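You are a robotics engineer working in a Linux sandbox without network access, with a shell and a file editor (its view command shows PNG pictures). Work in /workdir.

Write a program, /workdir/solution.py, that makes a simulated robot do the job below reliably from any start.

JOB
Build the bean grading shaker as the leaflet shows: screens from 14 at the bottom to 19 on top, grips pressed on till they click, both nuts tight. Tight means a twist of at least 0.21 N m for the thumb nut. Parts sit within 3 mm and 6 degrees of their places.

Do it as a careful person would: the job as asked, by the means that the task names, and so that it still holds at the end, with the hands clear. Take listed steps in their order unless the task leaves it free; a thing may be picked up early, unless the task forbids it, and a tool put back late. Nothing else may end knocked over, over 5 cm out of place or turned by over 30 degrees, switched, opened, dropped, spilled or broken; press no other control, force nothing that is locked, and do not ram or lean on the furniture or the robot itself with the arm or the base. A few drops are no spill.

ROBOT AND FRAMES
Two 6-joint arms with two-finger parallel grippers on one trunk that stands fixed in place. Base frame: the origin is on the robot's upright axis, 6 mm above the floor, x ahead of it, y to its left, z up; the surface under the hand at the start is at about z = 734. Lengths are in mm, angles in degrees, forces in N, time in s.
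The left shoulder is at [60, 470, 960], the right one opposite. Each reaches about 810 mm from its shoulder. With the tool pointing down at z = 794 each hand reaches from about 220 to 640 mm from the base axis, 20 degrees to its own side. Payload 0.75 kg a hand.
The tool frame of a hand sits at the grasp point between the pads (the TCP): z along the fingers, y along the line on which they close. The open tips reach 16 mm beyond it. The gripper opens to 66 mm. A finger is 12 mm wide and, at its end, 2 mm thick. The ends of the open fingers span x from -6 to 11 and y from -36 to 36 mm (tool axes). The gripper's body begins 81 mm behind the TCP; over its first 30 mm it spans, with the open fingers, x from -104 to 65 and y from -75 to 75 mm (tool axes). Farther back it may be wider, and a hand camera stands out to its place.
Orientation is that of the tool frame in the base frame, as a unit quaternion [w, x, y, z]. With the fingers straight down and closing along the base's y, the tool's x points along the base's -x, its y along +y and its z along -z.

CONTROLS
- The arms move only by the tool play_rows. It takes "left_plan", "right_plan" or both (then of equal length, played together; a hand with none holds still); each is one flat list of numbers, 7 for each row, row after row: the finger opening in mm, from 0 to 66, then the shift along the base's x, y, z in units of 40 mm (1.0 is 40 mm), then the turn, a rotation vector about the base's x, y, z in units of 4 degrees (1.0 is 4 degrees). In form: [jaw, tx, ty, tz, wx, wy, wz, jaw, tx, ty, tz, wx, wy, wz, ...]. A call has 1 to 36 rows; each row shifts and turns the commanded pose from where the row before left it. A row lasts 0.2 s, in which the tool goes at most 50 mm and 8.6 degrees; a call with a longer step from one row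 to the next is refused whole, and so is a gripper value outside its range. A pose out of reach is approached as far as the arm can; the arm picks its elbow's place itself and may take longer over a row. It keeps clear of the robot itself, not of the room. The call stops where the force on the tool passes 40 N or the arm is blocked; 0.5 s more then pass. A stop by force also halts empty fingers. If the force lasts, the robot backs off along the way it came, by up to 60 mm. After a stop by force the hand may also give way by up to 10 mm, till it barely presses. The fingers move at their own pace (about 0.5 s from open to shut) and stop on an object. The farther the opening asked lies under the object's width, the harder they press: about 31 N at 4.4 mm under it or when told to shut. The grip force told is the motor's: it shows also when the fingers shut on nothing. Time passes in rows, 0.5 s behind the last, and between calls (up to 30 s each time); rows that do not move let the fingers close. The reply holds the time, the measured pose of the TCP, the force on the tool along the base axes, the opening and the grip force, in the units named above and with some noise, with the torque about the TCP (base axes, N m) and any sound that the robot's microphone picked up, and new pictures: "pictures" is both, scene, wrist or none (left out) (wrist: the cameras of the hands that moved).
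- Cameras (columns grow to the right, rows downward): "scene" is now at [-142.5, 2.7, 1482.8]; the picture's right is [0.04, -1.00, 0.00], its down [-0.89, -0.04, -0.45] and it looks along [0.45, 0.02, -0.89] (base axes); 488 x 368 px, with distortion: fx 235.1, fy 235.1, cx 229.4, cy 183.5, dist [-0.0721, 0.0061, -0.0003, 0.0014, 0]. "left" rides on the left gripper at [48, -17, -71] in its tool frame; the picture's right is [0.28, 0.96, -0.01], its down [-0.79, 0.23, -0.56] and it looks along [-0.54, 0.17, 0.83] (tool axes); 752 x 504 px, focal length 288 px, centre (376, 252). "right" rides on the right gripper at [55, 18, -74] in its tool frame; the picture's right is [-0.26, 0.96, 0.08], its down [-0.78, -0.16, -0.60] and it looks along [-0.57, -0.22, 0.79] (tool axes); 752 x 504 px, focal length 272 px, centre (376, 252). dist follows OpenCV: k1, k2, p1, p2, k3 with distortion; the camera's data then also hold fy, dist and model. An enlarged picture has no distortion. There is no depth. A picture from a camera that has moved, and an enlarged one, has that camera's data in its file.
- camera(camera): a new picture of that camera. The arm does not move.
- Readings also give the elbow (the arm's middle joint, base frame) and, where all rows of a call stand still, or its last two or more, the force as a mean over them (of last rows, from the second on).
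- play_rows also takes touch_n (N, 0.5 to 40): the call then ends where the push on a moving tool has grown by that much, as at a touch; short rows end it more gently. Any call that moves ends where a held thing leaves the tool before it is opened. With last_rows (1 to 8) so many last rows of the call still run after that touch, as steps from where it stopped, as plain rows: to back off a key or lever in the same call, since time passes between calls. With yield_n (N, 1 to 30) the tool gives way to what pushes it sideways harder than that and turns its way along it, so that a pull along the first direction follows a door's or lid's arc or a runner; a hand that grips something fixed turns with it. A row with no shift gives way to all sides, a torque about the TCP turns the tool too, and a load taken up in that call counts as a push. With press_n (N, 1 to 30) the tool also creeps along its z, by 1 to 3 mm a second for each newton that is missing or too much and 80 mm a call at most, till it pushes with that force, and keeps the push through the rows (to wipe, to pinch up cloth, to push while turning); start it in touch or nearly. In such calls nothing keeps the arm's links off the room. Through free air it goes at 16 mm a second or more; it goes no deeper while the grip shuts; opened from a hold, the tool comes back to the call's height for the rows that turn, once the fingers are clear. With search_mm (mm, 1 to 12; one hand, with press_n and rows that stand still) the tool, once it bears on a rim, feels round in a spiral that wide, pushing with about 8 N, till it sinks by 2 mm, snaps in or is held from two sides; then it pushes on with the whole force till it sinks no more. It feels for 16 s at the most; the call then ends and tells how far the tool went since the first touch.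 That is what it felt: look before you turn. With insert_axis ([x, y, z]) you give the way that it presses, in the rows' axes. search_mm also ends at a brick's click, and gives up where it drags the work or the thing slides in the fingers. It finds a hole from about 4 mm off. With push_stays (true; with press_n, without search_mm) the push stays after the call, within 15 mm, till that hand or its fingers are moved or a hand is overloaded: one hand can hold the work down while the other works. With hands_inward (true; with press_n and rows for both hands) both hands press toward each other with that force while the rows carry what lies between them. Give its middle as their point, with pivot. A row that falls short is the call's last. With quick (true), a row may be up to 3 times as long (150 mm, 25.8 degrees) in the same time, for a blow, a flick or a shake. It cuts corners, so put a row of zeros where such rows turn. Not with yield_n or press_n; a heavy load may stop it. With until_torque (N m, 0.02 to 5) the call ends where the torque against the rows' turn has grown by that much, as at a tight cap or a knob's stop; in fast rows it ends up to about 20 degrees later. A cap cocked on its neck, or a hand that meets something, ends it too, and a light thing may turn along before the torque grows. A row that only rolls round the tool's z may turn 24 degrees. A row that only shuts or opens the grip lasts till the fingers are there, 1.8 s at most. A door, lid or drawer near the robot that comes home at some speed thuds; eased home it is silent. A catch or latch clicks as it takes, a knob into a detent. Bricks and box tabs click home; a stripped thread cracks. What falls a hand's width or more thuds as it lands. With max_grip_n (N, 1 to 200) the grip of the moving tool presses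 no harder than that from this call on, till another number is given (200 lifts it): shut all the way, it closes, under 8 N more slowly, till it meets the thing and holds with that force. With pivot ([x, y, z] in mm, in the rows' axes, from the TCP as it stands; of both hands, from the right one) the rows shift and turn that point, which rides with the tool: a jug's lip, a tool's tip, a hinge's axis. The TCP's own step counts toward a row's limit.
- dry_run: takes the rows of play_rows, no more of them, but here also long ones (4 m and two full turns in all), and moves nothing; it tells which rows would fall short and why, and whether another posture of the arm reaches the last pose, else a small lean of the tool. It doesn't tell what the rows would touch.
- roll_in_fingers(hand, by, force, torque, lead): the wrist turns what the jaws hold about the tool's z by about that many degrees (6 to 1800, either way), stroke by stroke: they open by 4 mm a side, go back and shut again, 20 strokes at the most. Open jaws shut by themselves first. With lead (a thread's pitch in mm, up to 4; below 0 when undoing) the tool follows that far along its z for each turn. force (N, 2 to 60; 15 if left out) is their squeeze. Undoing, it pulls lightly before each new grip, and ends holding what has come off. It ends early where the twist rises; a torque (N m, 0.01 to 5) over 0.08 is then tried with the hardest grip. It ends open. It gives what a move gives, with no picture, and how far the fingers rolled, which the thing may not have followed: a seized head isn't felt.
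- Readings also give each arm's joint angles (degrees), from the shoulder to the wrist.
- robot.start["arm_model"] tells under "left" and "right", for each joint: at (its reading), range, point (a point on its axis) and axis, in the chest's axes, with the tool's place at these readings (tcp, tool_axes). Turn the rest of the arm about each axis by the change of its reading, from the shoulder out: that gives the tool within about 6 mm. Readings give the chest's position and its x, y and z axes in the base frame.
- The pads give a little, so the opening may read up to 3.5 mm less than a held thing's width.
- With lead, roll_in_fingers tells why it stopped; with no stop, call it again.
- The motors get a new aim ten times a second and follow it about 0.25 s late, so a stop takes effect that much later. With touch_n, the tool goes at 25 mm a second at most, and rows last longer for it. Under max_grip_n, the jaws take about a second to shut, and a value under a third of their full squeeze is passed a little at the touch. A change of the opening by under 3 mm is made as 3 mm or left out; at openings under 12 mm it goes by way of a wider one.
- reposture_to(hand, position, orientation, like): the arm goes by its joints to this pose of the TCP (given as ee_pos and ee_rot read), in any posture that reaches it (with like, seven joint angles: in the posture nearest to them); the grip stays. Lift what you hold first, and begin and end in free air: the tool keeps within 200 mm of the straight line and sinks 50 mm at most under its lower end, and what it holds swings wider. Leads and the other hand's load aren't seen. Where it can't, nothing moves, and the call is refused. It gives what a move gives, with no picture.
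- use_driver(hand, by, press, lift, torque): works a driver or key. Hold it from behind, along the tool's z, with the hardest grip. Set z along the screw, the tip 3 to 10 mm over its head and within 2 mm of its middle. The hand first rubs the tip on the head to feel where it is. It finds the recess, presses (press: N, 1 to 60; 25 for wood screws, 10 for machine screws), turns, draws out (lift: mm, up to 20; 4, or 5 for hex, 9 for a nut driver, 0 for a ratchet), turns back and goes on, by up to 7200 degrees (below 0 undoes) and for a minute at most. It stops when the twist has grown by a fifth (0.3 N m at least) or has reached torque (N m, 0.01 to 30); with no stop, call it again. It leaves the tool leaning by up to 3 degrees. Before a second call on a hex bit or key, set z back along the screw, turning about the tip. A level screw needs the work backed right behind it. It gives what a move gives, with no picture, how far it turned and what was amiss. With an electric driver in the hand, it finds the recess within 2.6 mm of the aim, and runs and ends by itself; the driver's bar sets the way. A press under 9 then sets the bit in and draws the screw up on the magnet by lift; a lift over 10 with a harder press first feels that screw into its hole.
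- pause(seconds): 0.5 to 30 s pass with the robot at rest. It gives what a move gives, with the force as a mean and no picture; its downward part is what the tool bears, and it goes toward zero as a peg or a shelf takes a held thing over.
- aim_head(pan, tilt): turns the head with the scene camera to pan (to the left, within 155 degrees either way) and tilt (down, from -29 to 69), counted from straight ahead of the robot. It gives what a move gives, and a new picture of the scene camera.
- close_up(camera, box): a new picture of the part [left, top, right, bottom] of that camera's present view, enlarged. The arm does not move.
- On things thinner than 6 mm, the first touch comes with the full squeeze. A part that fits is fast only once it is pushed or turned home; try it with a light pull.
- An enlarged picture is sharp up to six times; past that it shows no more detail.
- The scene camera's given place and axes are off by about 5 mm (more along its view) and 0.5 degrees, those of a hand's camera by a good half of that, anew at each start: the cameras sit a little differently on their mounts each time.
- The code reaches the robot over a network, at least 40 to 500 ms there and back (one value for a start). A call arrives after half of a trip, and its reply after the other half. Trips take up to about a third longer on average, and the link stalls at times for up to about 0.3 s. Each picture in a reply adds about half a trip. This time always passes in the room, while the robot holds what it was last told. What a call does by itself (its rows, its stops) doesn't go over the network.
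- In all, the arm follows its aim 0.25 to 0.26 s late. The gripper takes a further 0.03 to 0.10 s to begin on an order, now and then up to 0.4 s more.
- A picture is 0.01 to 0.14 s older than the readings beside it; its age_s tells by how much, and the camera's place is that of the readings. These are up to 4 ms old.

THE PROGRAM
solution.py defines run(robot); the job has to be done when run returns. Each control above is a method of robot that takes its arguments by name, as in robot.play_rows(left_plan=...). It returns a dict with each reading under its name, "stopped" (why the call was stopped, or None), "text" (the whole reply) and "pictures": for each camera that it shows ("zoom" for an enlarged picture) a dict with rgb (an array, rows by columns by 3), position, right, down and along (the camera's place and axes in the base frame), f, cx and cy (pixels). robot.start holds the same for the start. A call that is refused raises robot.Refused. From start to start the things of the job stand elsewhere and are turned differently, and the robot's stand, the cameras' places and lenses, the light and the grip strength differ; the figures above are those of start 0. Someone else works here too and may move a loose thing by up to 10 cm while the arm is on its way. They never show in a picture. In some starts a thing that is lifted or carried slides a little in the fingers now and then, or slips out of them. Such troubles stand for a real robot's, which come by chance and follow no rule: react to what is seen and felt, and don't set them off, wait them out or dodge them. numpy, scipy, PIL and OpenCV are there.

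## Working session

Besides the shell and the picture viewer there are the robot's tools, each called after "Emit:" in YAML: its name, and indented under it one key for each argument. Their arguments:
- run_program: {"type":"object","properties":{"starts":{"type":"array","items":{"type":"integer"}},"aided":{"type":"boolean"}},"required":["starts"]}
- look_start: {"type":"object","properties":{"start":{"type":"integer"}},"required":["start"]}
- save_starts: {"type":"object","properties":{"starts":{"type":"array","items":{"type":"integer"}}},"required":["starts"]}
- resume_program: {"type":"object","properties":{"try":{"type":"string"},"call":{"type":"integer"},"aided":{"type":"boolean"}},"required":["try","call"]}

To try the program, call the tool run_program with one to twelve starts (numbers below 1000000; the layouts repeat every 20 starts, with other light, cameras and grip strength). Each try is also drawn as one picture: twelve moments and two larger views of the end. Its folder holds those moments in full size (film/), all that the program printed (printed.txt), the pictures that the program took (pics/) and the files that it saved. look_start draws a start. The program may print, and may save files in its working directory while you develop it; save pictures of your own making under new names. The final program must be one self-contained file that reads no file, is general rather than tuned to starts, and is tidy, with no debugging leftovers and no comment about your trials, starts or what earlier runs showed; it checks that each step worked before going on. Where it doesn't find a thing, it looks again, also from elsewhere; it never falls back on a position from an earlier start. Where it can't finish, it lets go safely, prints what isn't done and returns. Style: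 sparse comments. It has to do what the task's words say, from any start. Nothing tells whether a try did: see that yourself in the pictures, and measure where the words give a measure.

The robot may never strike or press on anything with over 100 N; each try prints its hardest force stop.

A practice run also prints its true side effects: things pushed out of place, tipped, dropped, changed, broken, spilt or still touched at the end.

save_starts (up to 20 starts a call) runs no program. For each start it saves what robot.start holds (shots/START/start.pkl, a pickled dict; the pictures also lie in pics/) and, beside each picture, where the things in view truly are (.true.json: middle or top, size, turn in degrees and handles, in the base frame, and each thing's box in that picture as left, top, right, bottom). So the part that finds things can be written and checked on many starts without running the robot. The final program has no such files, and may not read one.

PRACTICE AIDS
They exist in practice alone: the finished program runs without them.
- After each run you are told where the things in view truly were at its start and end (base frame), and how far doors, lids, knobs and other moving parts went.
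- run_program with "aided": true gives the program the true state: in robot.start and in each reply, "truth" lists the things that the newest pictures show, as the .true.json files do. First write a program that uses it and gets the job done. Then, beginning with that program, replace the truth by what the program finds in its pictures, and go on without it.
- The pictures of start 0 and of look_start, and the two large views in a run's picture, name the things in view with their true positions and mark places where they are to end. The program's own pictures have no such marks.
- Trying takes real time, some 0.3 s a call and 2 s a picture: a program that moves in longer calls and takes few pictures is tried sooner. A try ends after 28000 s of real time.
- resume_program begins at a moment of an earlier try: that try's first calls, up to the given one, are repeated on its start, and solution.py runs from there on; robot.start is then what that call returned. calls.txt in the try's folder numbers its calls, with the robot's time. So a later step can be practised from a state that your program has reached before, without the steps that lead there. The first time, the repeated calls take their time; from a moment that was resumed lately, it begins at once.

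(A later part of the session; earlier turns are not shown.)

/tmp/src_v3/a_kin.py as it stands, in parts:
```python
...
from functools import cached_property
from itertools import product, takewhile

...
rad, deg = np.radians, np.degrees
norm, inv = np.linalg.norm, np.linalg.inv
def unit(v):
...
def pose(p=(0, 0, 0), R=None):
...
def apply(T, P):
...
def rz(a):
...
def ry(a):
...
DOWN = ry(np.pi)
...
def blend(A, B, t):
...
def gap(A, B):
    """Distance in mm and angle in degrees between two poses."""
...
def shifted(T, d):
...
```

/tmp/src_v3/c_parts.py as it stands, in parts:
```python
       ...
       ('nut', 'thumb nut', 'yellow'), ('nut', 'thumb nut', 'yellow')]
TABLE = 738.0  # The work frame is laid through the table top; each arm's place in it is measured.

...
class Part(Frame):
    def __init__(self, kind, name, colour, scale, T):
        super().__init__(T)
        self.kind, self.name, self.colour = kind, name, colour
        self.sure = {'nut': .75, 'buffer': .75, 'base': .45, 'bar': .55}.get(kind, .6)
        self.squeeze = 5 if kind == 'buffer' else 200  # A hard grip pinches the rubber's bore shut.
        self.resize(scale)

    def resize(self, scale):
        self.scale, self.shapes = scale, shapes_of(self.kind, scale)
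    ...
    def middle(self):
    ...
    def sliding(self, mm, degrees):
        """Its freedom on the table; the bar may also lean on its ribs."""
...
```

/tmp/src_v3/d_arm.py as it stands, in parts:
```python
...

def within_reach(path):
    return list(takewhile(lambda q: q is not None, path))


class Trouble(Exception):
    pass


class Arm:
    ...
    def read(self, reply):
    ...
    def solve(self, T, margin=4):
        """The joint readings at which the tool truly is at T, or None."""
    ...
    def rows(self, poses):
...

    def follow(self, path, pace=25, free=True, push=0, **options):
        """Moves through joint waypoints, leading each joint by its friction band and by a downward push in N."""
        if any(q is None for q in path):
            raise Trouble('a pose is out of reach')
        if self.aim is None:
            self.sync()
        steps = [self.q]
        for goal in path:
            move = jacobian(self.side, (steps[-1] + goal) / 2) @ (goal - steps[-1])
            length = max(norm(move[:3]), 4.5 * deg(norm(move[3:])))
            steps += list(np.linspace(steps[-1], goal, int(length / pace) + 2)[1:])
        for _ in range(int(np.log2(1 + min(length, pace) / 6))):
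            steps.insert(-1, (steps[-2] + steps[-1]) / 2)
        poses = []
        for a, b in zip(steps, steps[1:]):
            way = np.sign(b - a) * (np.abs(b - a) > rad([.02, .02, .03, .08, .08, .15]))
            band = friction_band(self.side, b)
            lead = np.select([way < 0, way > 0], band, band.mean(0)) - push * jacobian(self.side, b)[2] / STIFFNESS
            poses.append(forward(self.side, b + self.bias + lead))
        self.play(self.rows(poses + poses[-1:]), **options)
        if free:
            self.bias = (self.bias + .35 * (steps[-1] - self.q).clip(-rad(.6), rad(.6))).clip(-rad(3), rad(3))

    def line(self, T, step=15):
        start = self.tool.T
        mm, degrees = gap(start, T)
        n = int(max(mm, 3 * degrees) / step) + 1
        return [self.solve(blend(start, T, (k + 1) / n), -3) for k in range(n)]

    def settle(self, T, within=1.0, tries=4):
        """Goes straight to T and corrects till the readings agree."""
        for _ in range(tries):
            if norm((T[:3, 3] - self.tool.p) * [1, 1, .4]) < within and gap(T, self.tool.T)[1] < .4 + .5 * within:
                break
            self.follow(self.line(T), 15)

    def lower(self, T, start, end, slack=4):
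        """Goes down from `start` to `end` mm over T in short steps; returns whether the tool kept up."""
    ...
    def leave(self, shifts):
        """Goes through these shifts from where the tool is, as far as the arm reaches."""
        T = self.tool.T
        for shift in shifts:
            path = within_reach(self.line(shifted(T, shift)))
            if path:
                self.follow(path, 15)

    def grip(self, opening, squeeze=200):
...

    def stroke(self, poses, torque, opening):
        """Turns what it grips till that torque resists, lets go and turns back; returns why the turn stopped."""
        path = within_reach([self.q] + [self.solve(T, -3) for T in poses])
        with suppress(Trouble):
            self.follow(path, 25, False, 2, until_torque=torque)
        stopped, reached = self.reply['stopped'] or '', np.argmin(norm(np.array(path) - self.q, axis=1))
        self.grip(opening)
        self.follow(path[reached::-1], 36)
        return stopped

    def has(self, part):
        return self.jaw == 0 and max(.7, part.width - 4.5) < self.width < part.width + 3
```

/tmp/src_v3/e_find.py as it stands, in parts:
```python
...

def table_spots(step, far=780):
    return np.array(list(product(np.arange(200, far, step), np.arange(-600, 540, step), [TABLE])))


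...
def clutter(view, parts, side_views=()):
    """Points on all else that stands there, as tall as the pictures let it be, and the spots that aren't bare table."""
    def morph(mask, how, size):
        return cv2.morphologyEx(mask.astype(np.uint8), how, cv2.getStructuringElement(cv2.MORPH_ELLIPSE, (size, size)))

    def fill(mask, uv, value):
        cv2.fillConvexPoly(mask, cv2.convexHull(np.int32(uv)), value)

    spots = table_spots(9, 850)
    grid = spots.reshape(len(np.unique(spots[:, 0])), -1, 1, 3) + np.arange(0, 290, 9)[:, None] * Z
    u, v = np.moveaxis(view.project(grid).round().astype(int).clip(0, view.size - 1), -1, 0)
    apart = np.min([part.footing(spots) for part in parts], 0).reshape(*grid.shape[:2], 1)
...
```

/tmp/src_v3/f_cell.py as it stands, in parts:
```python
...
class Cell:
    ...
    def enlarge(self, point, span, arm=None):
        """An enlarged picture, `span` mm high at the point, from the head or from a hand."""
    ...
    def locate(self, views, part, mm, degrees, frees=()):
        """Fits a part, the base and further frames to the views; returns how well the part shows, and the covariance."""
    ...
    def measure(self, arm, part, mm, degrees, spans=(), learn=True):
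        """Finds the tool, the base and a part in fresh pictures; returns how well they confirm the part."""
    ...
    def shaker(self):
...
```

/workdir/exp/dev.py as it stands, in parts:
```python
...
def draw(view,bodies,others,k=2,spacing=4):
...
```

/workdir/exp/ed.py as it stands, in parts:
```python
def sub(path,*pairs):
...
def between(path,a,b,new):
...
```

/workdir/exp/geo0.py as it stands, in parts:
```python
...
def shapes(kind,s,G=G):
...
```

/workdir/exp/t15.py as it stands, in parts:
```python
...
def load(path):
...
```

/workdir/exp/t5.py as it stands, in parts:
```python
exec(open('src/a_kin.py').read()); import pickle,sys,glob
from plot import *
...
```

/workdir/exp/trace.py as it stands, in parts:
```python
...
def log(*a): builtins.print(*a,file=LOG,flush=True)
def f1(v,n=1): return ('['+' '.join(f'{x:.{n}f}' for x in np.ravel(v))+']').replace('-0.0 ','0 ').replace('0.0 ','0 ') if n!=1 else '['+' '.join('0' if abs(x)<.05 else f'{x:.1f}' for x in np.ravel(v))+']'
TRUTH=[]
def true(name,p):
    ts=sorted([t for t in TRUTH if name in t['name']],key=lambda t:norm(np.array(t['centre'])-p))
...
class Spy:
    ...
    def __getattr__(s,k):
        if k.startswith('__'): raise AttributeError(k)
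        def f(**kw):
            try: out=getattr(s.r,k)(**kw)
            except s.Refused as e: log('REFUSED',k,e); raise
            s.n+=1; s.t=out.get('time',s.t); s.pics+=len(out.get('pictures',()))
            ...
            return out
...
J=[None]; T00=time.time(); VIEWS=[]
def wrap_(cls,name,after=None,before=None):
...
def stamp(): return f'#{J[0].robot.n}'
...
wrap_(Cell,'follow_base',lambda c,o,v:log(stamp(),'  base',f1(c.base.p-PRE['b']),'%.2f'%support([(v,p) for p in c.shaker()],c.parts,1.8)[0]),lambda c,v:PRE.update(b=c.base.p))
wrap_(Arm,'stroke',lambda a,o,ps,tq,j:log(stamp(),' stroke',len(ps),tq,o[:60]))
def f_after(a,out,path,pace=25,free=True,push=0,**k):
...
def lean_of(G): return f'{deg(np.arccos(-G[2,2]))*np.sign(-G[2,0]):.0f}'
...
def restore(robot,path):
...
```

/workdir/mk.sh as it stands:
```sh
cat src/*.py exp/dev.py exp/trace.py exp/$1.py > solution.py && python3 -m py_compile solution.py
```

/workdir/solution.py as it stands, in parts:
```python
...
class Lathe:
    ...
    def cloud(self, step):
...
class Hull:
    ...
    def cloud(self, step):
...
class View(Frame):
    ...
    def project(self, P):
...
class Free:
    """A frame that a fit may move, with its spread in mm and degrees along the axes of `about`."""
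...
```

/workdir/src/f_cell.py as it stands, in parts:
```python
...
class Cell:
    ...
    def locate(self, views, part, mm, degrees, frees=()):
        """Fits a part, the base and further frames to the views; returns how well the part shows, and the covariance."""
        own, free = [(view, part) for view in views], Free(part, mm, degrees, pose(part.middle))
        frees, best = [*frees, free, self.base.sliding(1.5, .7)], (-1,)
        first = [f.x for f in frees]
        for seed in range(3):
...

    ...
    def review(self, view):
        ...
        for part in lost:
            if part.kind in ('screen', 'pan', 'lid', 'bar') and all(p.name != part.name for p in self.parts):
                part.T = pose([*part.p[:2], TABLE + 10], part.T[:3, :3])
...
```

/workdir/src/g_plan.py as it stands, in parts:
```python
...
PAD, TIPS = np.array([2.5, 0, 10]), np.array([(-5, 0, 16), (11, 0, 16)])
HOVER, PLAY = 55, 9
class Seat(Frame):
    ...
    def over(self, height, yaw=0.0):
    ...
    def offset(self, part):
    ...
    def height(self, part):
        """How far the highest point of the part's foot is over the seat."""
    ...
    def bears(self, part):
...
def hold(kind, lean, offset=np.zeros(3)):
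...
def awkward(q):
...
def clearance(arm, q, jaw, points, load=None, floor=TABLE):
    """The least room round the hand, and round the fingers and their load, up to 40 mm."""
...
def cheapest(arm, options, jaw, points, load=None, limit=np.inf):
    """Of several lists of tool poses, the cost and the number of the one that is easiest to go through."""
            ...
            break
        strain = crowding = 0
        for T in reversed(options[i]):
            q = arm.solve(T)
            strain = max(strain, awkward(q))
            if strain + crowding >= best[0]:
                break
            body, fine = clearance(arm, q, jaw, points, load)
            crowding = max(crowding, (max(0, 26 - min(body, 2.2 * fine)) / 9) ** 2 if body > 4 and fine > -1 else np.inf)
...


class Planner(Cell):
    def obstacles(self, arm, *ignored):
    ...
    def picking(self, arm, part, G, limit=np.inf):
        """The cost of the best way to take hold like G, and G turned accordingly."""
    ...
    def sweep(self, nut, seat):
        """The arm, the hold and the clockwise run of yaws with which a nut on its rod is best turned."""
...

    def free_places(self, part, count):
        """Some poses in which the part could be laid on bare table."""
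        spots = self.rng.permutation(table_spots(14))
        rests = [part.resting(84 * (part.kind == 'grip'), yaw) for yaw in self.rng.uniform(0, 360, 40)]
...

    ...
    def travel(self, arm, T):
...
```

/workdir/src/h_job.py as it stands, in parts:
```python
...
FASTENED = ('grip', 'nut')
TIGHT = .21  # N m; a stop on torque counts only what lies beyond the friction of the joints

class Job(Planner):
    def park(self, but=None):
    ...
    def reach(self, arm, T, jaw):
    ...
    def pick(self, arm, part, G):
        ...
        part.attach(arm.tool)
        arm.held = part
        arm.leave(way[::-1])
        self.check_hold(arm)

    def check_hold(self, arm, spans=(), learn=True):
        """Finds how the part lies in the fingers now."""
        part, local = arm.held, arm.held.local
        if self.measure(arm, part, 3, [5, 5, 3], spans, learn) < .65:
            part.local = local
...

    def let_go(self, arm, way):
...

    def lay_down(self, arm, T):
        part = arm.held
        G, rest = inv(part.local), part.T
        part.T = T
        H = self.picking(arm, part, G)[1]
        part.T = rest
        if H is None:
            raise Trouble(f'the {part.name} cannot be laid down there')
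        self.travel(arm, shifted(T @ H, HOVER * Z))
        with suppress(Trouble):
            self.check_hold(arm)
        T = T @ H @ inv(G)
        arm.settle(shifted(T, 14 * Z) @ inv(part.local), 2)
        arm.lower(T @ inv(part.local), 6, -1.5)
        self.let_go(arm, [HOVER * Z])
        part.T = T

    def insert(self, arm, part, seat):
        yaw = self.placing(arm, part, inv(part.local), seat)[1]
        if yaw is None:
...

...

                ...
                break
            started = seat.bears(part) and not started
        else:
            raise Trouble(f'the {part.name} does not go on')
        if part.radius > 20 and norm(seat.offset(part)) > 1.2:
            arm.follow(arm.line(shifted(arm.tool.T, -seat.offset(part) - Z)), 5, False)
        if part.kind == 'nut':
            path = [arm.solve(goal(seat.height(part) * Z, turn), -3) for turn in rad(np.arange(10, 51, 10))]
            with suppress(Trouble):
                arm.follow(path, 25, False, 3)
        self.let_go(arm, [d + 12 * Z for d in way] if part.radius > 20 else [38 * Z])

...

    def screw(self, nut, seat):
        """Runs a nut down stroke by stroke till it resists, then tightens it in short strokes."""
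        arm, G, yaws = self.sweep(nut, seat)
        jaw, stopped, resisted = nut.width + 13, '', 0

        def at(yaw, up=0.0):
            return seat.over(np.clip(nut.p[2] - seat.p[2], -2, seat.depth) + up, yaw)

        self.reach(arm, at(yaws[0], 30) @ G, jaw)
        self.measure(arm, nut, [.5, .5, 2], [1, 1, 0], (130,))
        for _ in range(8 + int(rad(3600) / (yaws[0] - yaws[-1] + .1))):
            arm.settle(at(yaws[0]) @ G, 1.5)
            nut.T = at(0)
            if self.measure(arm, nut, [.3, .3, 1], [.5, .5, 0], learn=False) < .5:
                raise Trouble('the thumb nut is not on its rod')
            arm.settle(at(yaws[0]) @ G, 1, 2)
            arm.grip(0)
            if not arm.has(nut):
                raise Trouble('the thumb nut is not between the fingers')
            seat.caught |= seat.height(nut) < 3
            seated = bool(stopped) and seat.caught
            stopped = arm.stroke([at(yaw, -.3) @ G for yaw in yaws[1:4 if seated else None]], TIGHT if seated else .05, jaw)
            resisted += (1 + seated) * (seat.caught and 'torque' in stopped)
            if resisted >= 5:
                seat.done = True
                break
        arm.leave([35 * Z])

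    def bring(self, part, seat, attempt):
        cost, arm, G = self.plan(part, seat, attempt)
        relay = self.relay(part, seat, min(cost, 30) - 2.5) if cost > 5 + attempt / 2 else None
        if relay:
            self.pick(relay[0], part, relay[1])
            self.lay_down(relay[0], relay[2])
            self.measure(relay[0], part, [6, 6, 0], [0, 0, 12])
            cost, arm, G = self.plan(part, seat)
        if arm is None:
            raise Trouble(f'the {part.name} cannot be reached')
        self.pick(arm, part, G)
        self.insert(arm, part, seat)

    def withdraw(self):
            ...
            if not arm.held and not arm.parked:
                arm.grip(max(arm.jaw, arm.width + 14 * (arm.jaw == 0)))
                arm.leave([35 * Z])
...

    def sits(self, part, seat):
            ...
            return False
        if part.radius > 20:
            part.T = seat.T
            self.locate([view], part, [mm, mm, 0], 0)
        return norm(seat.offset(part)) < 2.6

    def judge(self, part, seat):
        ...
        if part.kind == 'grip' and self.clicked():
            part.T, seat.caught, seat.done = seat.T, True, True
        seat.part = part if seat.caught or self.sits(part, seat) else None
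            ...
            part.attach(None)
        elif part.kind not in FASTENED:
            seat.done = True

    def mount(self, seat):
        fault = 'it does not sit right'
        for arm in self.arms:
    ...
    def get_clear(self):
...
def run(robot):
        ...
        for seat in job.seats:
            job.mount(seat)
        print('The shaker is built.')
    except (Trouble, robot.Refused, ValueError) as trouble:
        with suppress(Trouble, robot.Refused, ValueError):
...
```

```bash
cd /workdir && ls runs/025_start29/o0[01]*.pkl | tr '\n' ' ' | sed 's/runs.025_start29.//g'; awk -F'[# ]' '$2>=50 && $2<=182' runs/025_start29/log.txt | grep -E "SEAT" | sed -E 's/tool.*base/base/' | cut -c1-100; cat > exp/t26.py <<'E'
exec(open('exp/t15.py').read().split("if __name__")[0])
ims=[]
for path in sys.argv[1:]:
    parts,base,part,tool,views=load(path)
    ims.append(np.hstack([cv2.resize(draw(v,parts,parts,2,9),(int(v.size[0]*700/v.size[1]),700),interpolation=cv2.INTER_AREA) for v in views[:2]]))
cv2.imwrite('/tmp/m.jpg',np.vstack(ims),[1,92])
E
```

```text
o0052.pkl o0056.pkl o0062.pkl o0068.pkl o0082.pkl o0084.pkl o0092.pkl o0095.pkl o0101.pkl o0103.pkl o0105.pkl o0107.pkl o0109.pkl o0117.pkl o0121.pkl o0125.pkl o0132.pkl o0135.pkl o0139.pkl o0143.pkl o0150.pkl o0153.pkl o0161.pkl o0167.pkl o0186.pkl o0188.pkl o0199.pkl #52 see 0.93 base [0.5 0] SEAT [-1.7 -0.2 55.7] [0.4 0.1] 
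#56 see 0.90 base [-0.3 0] SEAT [1.1 -0.9 29.4] [-0.2 0.1] 
#62 see 0.89 base [0.3 -0.2] SEAT [0.5 -0.4 1.1] [-0.6 0.3] 
#68 see 0.90 base [-0.1 0.1] SEAT [1.0 0.5 0.3] [-2.0 -0.6] 
#121 see 0.91 base [1.0 -0.2] SEAT [-1.6 1.7 51.3] [-0.1 -1.3] 
#125 see 0.88 base [0.2 0] SEAT [0.7 -0.4 29.6] [0 0.3] 
#132 see 0.85 base [0 0.1] SEAT [-0.5 0.7 20.4] [0.5 0.8] 
#135 see 0.89 base [-0.1 -0.1] SEAT [-1.6 -0.3 25.8] [0.3 1.0] 
#139 see 0.88 base [0.1 0.1] SEAT [0.2 1.1 21.7] [0.2 1.0] 
#143 see 0.89 base [-0.1 0] SEAT [0.8 0.3 25.8] [-0.1 -0.1] 
#150 see 0.82 base [0.1 0] SEAT [0.7 1.1 21.5] [-0.1 1.2] 
#153 see 0.84 base [-0.2 0] SEAT [-0.7 -0.3 25.5] [0.1 0.6] 
#161 see 0.86 base [-0.1 0] SEAT [-1.6 0.3 3.0] [0.8 0.4] 
#167 see 0.93 base [0 -0.1] SEAT [-1.3 0.4 2.6] [0.3 0] 
```

```bash
cd /workdir && python3 exp/t26.py runs/025_start29/o0143.pkl runs/025_start29/o0161.pkl
```

```text
(no output)
```

View /tmp/m.jpg

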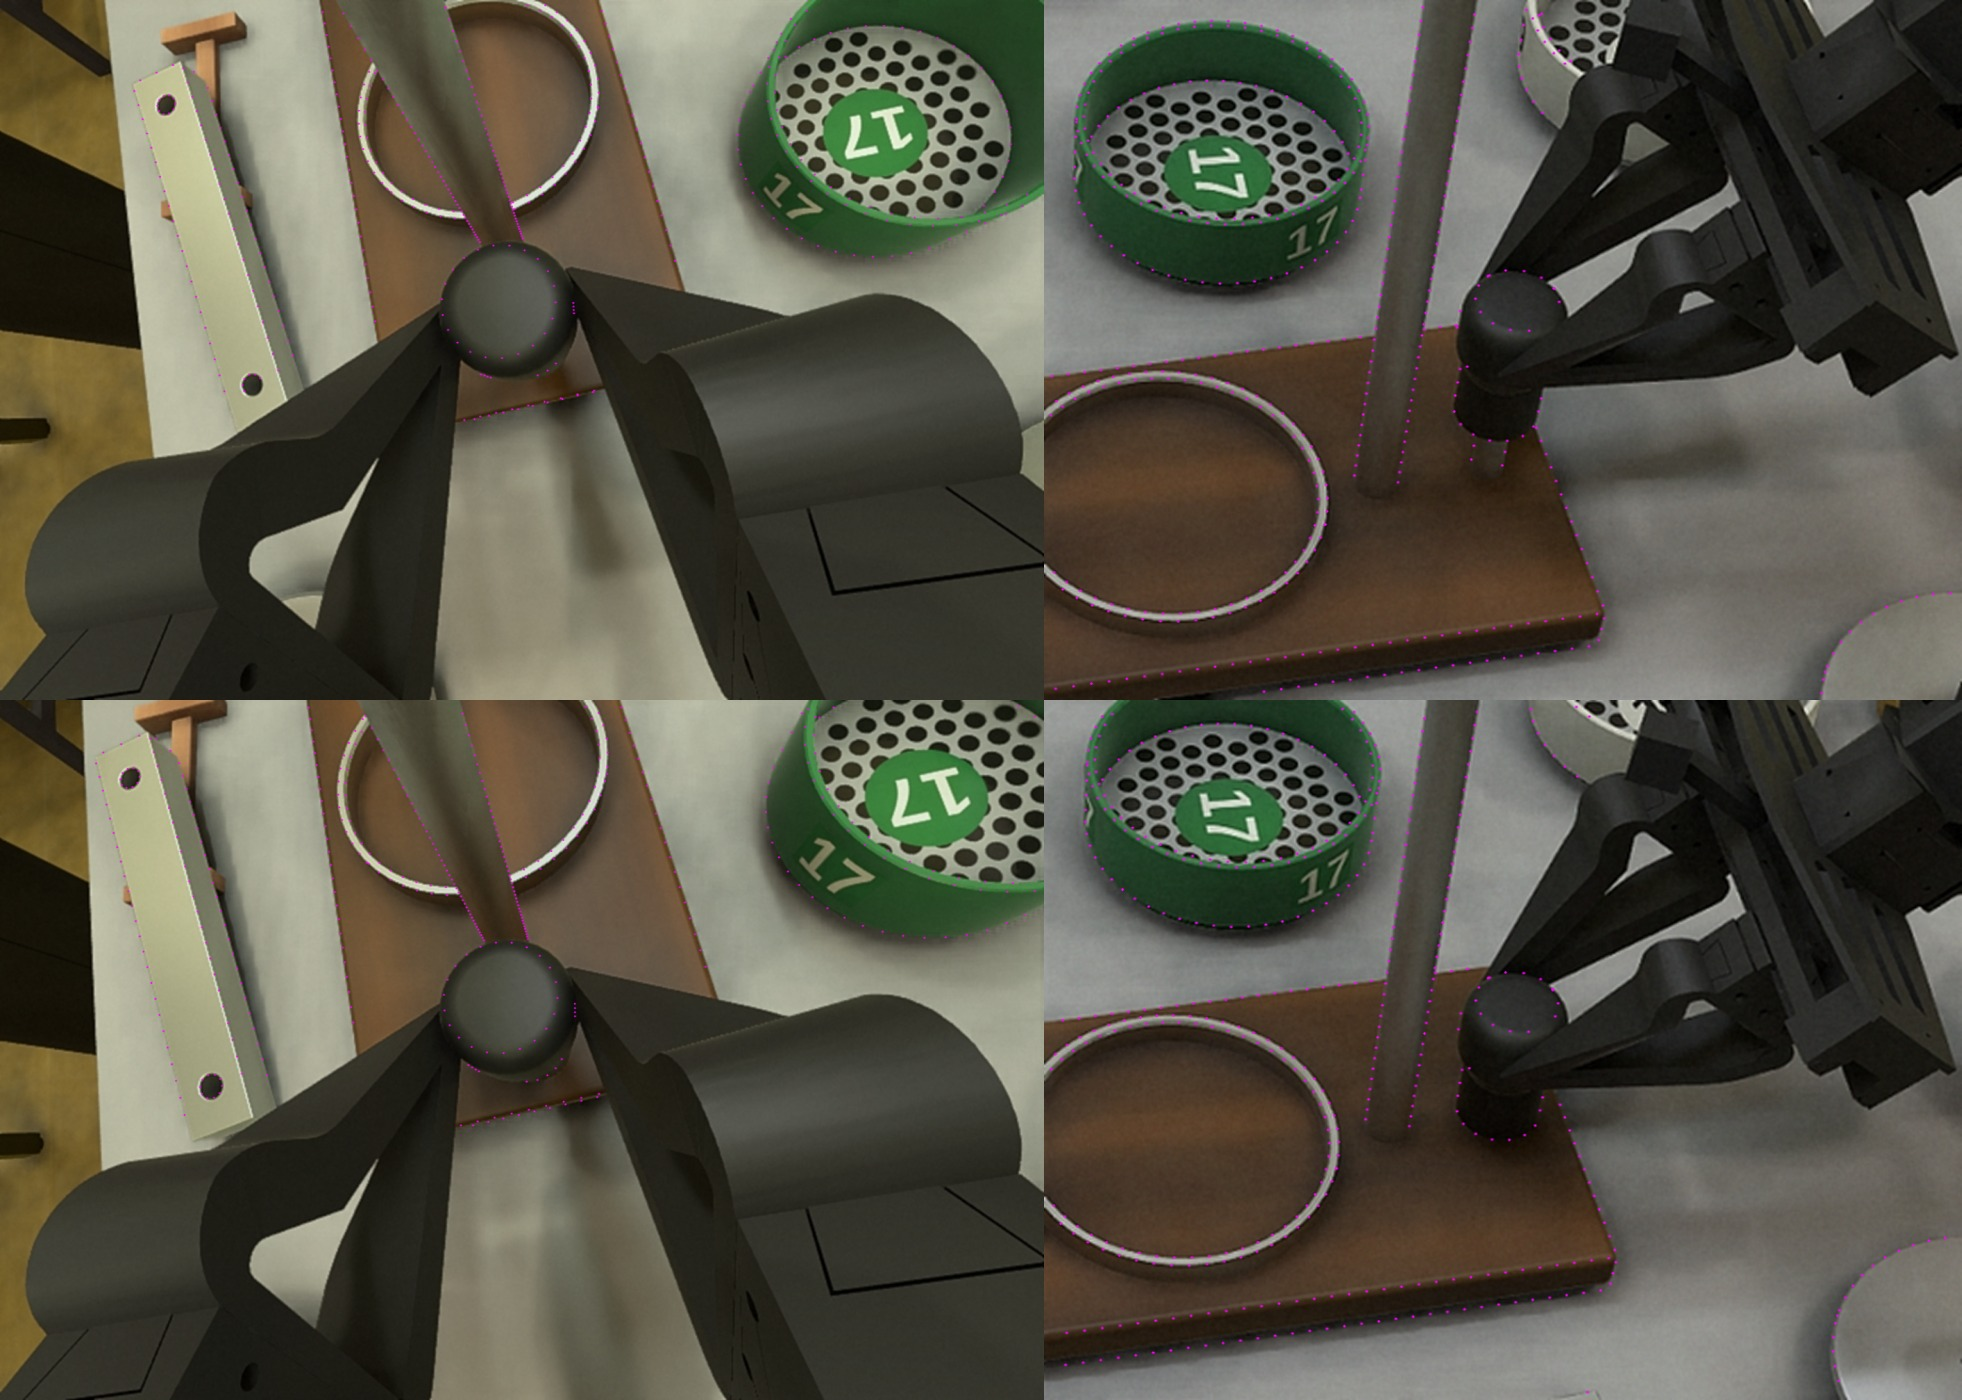

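```bash
cd /workdir && cp -r src /tmp/src_v4 && python3 - <<'E'
exec(open('exp/ed.py').read())
sub('src/a_kin.py','from itertools import product, takewhile','from itertools import product')
between('src/d_arm.py','def within_reach','class Trouble','')
sub('src/d_arm.py','''    def follow(self, path, pace=25, free=True, push=0, **options):
        """Moves through joint waypoints, leading each joint by its friction band and by a downward push in N."""
        if any(q is None for q in path):
            raise Trouble('a pose is out of reach')
''','''    def follow(self, path, pace=25, free=True, push=0):
        """Moves through joint waypoints, leading each joint by its friction band and by a downward push in N."""
        if not path:
            return
''','self.play(self.rows(poses + poses[-1:]), **options)','self.play(self.rows(poses + poses[-1:]))',
'''            path = within_reach(self.line(shifted(T, shift)))
            if path:
                self.follow(path, 15)
''','''            self.follow(self.line(shifted(T, shift), False), 15)
''')
between('src/d_arm.py','    def line(','    def settle','''    def path(self, poses):
        """Joint waypoints through these poses, as far as the arm gets without swinging a joint round."""
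        path = [self.q]
        for T in poses:
            q = self.solve(T, -3)
            if q is None or np.abs(q - path[-1]).max() > 1.5:
                break
            path.append(q)
        return path[1:]

    def line(self, T, whole=True):
        mm, degrees = gap(self.tool.T, T)
        n = int(max(mm, 3 * degrees) / 15) + 1
        path = self.path([blend(self.tool.T, T, (k + 1) / n) for k in range(n)])
        if whole and len(path) < n:
            raise Trouble('a pose is out of reach')
        return path

''')
between('src/d_arm.py','    def stroke(','    def has(','''    def stroke(self, pieces, opening, wary):
        """Turns what it grips piece by piece, lets go and turns back; returns the jaw's changes and the greatest twist."""
        back, changes, twists = [self.q], [], []
        for poses in pieces:
            path, width = self.path(poses), self.width
            self.follow(path, 25, False, 2)
            back += path
            changes.append(self.width - width)
            twists.append(self.moment @ self.tool.T[:3, 2] / self.tool.T[2, 2])
            if wary and (abs(changes[-1]) > .05 or twists[-1] > .26):
                break
        self.grip(opening)
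        self.follow(back[::-1], 36)
        return changes, max(twists)

''')
sub('src/e_find.py','''def table_spots(step, far=780):
    return np.array(list(product(np.arange(200, far, step), np.arange(-600, 540, step), [TABLE])))''',
'''def table_spots(step, far=780, left=540):
    return np.array(list(product(np.arange(200, far, step), np.arange(-600, left, step), [TABLE])))''',
'table_spots(9, 850)','table_spots(9, 850, 800)')
sub('src/c_parts.py',"        self.resize(scale)\n\n    def resize","        self.hold, self.turned = None, 0.0\n        self.resize(scale)\n\n    def resize")
sub('src/f_cell.py','''        own, free = [(view, part) for view in views], Free(part, mm, degrees, pose(part.middle))
        frees, best = [*frees, free, self.base.sliding(1.5, .7)], (-1,)
''','''        own = [(view, part) for view in views]
        free = Free(part, mm, degrees, pose(part.middle, part.parent and part.parent.T[:3, :3]))
        play = [Free(p, [.5, .5, 0], 0) for p in self.shaker() if p is not part and p.kind in LOOSE_FITS]
        frees, best = [*frees, free, self.base.sliding(1.5, .7), *play], (-1,)
''',"part.kind in ('screen', 'pan', 'lid', 'bar')","part.kind in LOOSE_FITS")
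sub('src/c_parts.py',"TABLE = 738.0 ","LOOSE_FITS = ('pan', 'screen', 'lid', 'bar')\nTABLE = 738.0 ")
sub('src/g_plan.py','''        strain = crowding = 0
        for T in reversed(options[i]):
            q = arm.solve(T)
            strain = max(strain, awkward(q))
            if strain + crowding >= best[0]:
                break
''','''        path = [arm.solve(T) for T in reversed(options[i])]
        strain, crowding = max(map(awkward, path)), 0
        if strain >= best[0] or np.ptp(path, axis=0).max() > 2.5:
            continue
        for q in path:
            if strain + crowding >= best[0]:
                break
''','table_spots(14))','table_spots(14, left=440))',
'''    def free_places(''','''    def nudging(self, lid, seat):
        """The arm, a tool pose beside the lid's rim and the direction from which the lid is best pushed to the middle."""
        points = self.obstacles(self.arms[0], *[p for p in self.shaker() if p.kind in ('screen', 'lid')])
        turned = [rz(rad(yaw)) @ ry(rad(lean)) @ DOWN for yaw in range(0, 360, 15) for lean in (0, 20, -20, 36, -36, 50)]
        best = (np.inf, None, None, None)
        for angle, arm in product((0, 15, -15, 30, -30, 45, -45, 60, -60), self.arms):
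            side = rz(rad(angle)) @ unit(seat.offset(lid))
            rim = lid.p + lid.radius * side + 2 * Z
            options = [[pose(rim + shift - R @ [3, 0, 16], R) for shift in (45 * side + 30 * Z, 16 * side, 2 * side)]
                       for R in turned if R[:, 2] @ side < .05]
            cost, i = cheapest(arm, options, 0, points, None, best[0] - (angle / 25) ** 2)
            if i is not None:
                best = (cost + (angle / 25) ** 2, arm, options[i][1], side)
        return best[1:]

    def free_places(''')
sub('src/h_job.py',"TIGHT = .21  # N m; a stop on torque counts only what lies beyond the friction of the joints","TIGHT = .21",
"        arm.held = part\n","        arm.held, part.hold, part.turned = part, G, 0.0\n",
"3, [5, 5, 3], spans, learn)","3, [4, 9, 4], spans, learn)",
'''            path = [arm.solve(goal(seat.height(part) * Z, turn), -3) for turn in rad(np.arange(10, 51, 10))]
            with suppress(Trouble):
                arm.follow(path, 25, False, 3)
''','''            arm.follow(arm.path([goal(seat.height(part) * Z, turn) for turn in rad(range(10, 51, 10))]), 25, False, 3)
''',
'''            started = seat.bears(part) and not started
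''','''            started = seat.bears(part) and not started
            if not started:
                arm.leave([max(0, seat.p[2] + seat.depth + 7 - part.p[2]) * Z])
                if part.local[:3, 2] @ part.hold[2, :3] < np.cos(rad(20)):
                    raise Trouble(f'the {part.name} has turned in the fingers')
''',
"arm.grip(max(arm.jaw, arm.width + 14 * (arm.jaw == 0)))","arm.grip(max(arm.jaw, arm.width + 14 * (arm.jaw == 0 and arm.width > .7)))",
'''        if part.radius > 20:
            part.T = seat.T
            self.locate([view], part, [mm, mm, 0], 0)
        return norm(seat.offset(part)) < 2.6
''','''        if part.kind in LOOSE_FITS:
            part.T = seat.T
            self.locate([view], part, [mm, mm, 0], 0)
        return norm(seat.offset(part)) < (4.5 if part.radius > 20 else 2.6)
''',
'''        elif part.kind not in FASTENED:
            seat.done = True
''','''        elif part.kind not in FASTENED:
            seat.done = True
        if seat.done and part.kind not in LOOSE_FITS:
            part.T = seat.T
''',"            part.T, seat.caught, seat.done = seat.T, True, True","            seat.caught = seat.done = True",
'''            job.mount(seat)
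''','''            job.mount(seat)
            straight = seat.part.kind not in ('bar', 'nut') or job.straighten()
''',"        print('The shaker is built.')","        print('The shaker is built.' if straight else 'All parts are on, but the stack could not be straightened.')")
between('src/h_job.py','    def lay_down','    def insert','''    def lay_down(self, arm, T):
        part, local = arm.held, arm.held.local
        part.T = T
        holds = [H for _, H in (self.picking(arm, part, G) for G in (inv(local), part.hold)) if H is not None]
        part.local = local
        if not holds:
            raise Trouble(f'the {part.name} cannot be laid down there')
        goal = T @ holds[0]
        self.travel(arm, shifted(goal, HOVER * Z))
        with suppress(Trouble):
            self.check_hold(arm)
        lowest = apply(goal, np.vstack([apply(part.local, part.points), TIPS]))[:, 2].min()
        goal = shifted(goal, (TABLE - lowest) * Z)
        arm.settle(shifted(goal, 14 * Z), 2)
        arm.lower(goal, 6, -1.5)
        self.let_go(arm, [HOVER * Z])
        part.T = T

''')
between('src/h_job.py','    def screw','    def bring','''    def screw(self, nut, seat):
        """Runs a nut down stroke by stroke, and turns on till the hardest grip slips over its knurl."""
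        arm, G, yaws = self.sweep(nut, seat)
        jaw, testing, slips = nut.width + 13, False, 0
        if len(yaws) < 5:
            raise Trouble('the thumb nut cannot be turned where it is')

        def at(yaw, up=0.0):
            return seat.over(np.clip(nut.p[2] - seat.p[2], -2, seat.depth) + up, yaw)

        self.reach(arm, at(yaws[0], 30) @ G, jaw)
        self.measure(arm, nut, [.5, .5, 2], [1, 1, 0], (130,))
        while slips < 4:
            if nut.turned > 3800:
                raise Trouble('the thumb nut does not get tight')
            first = yaws[0] - testing * rad(self.rng.uniform(0, 15))
            arm.settle(at(first) @ G, 1.5)
            nut.T = at(0)
            if self.measure(arm, nut, [.3, .3, 1], [.5, .5, 0], learn=False) < .5:
                raise Trouble('the thumb nut is not on its rod')
            arm.settle(at(first) @ G, 1, 2)
            arm.grip(0)
            if not arm.has(nut):
                raise Trouble('the thumb nut is not between the fingers')
            # A long slip would roll the nut out of the fingers, so near the end the strokes go in pieces.
            near = nut.turned > 1500 or seat.height(nut) < 2
            pieces = first - rad([[8], [16], [24], [32]]) if testing else np.array_split(yaws[1:], near * len(yaws) // 2 or 1)
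            changes, twist = arm.stroke([[at(yaw, -.3) @ G for yaw in piece] for piece in pieces], jaw, not testing)
            nut.turned += deg(first - pieces[len(changes) - 1][-1])
            seat.caught = nut.turned > 700
            slipped = max(changes) > .05 and min(changes) < -.05
            slips = slips + 1 + (twist >= TIGHT) if slipped else max(0, slips - .5)
            testing = slipped or (near and not testing and (len(changes) < len(pieces) or abs(changes[-1]) > .05))
        seat.caught = seat.done = True
        arm.leave([35 * Z])

    def nudge(self, lid, seat):
        arm, T, side = self.nudging(lid, seat)
        if arm is None:
            raise Trouble('the lid cannot be reached')
        away = 29 * side + 30 * Z
        self.reach(arm, shifted(T, away), 0)
        self.measure(arm, lid, [1, 1, 0], 0, (220,))
        arm.settle(T, 1.5)
        for _ in range(14):
            self.measure(arm, lid, [1.5, 1.5, 0], 0, (220,), False)
            ahead = seat.offset(lid) @ side
            if ahead < .7 or (T[:3, 3] - arm.tool.p) @ side > 20:
                break
            room = clearance(arm, arm.q, 0, apply(lid.T, lid.shapes[0].cloud(1.5)))[1]
            arm.follow(arm.line(shifted(arm.tool.T, -side * max(room, min(ahead, 1.3)))), 5, False)
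        arm.leave([12 * side, away])

    def straighten(self):
        """Pushes the stack back where it has crept aside; returns whether all of it is within its tolerance."""
        seat = next(seat for seat in self.seats if seat.name == 'lid')
        for attempt in range(6):
            self.locate([self.enlarge(seat.p + 20 * Z, 220)], seat.part, [2.5, 2.5, 0], 0)
            if attempt == 5 or norm(seat.offset(seat.part)) < 1.5:
                break
            with suppress(Trouble):
                self.nudge(seat.part, seat)
                self.park()
            self.get_clear()
        return all(norm(seat.offset(seat.part)) < 3 for seat in self.seats if seat.done)

''')
sub('exp/trace.py',"wrap_(Arm,'stroke',lambda a,o,ps,tq,j:log(stamp(),' stroke',len(ps),tq,o[:60]))",
'''def shear():
    g=lambda n:np.array([t['centre'] for t in TRUTH if n in t['name']] or [[np.nan]*3])[0]
    return f1((g('lid')-g('bar'))[:2],0)+'~'+f1(J[0].seats[9].offset(J[0].seats[9].part)[:2])
wrap_(Arm,'stroke',lambda a,o,ps,j,w:log(stamp(),' stroke',len(ps),'wary' if w else 'TEST',f1(o[0]),'%.2f'%o[1],shear()))
wrap_(Planner,'nudging',lambda c,o,*a:log(stamp(),'NOTE nudge',shear(),o[0] and (o[0].side[0],lean_of(o[1]),f1(o[2][:2]))))
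wrap_(Job,'straighten',lambda c,o:log(stamp(),'NOTE straight',o,shear()))''',
"        def f(**kw):\n","        def f(**kw):\n            if time.time()-T00>LIMIT: raise SystemExit('dev time limit')\n","TRUTH=[]\n","TRUTH=[]; LIMIT=6500\n")
E
cat exp/e11.py; sh mk.sh full; cat > exp/t27.py <<'E'
import sys,os
os.chdir('/tmp'); exec(open('/workdir/solution.py').read())
ims=[]
for s in sys.argv[1:]:
    c=restore(None,f'/workdir/runs/025_start{s}/step0.pkl'); v=c.first[0]
    P,U=clutter(v,c.parts); im=v.rgb[...,::-1].copy()
    top={}
    for p in P: top[p[0],p[1]]=max(top.get((p[0],p[1]),0),p[2]-TABLE)
    for (x,y),h in top.items():
        u=v.project(np.array([x,y,TABLE])); cv2.circle(im,tuple(int(a) for a in u),2,(0,255,0) if h<50 else (0,255,255) if h<130 else (0,0,255),-1)
    ims.append(im[:640,:620]); print(s,len(P))
cv2.imwrite('/tmp/m.jpg',np.vstack([np.hstack(ims[:3]),np.hstack(ims[3:])]))
E
python3 exp/t27.py 23 24 25 28 29 35
```

```text
def stack(c):
    out=[]
    for s in (c.seats[9],c.seats[8],c.seats[6]):
        p=s.part; T=p.T
        fit([(VIEWS[0],p)],[Free(p,[2,2,0],0)],c.parts,(6,3,2))
        out.append(f1(s.offset(p)[:2])+f'{support([(VIEWS[0],p)],c.parts)[1]}')
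    return ' '.join(out)+' '+true('lid',c.seats[9].p)+' '+true('base',c.base.p)
def screw(self,nut,seat):
    arm,G,yaws=self.sweep(nut,seat)
    jaw=nut.width+13; held=0
    def at(yaw,up=0.): return seat.over(nut.p[2]-seat.p[2]+up,yaw)@G
    self.reach(arm,at(yaws[0],30),jaw)
    self.measure(arm,nut,[.5,.5,2],[1,1,0],(130,))
    for k in range(40):
        arm.settle(at(yaws[0]),1.5)
        nut.T=seat.over(nut.p[2]-seat.p[2])
        self.measure(arm,nut,[.3,.3,1],[.5,.5,0],learn=False)
        log('   STACK',stack(self))
        arm.settle(at(yaws[0]),1,2)
        arm.grip(0)
        tq=[.25,.2,.15,.1,.06][k%5] if seat.height(nut)>1 else .23
        R0=arm.tool.T; stopped=False; t0=time.time()
        try: arm.follow([arm.solve(at(y,-.3),-3) for y in yaws[1:]],25,False,2,until_torque=tq)
        except Trouble as e: stopped=True
        turned=gap(R0,arm.tool.T)[1]
        log('   STROKE',tq,stopped,f'{turned:.0f} of {deg(yaws[0]-yaws[-1]):.0f} M',f1(arm.moment,2),'w',arm.width,f'{time.time()-t0:.0f}s')
        arm.grip(jaw)
        held=held+1 if stopped and seat.height(nut)<1 else 0
        arm.follow([arm.solve(at(y),-3) for y in yaws[::-1] if deg(yaws[0]-y)<=turned],36)
        if held>=3: break
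    self.measure(arm,nut,[.3,.3,1],[.5,.5,0],learn=False)
    log('   STACK',stack(self))
    seat.tight=True
    arm.leave([35*Z])
Job.screw=screw
def run(robot):
    c=restore(robot,'/workdir/runs/022_start22/step13.pkl')
    for s in c.seats[13:]: c.mount(s)
    cv2.imwrite('end.jpg',c.enlarge(c.base.middle,330).rgb[...,::-1])
23 11502
24 11498
25 11804
28 7407
29 10785
35 9322
```

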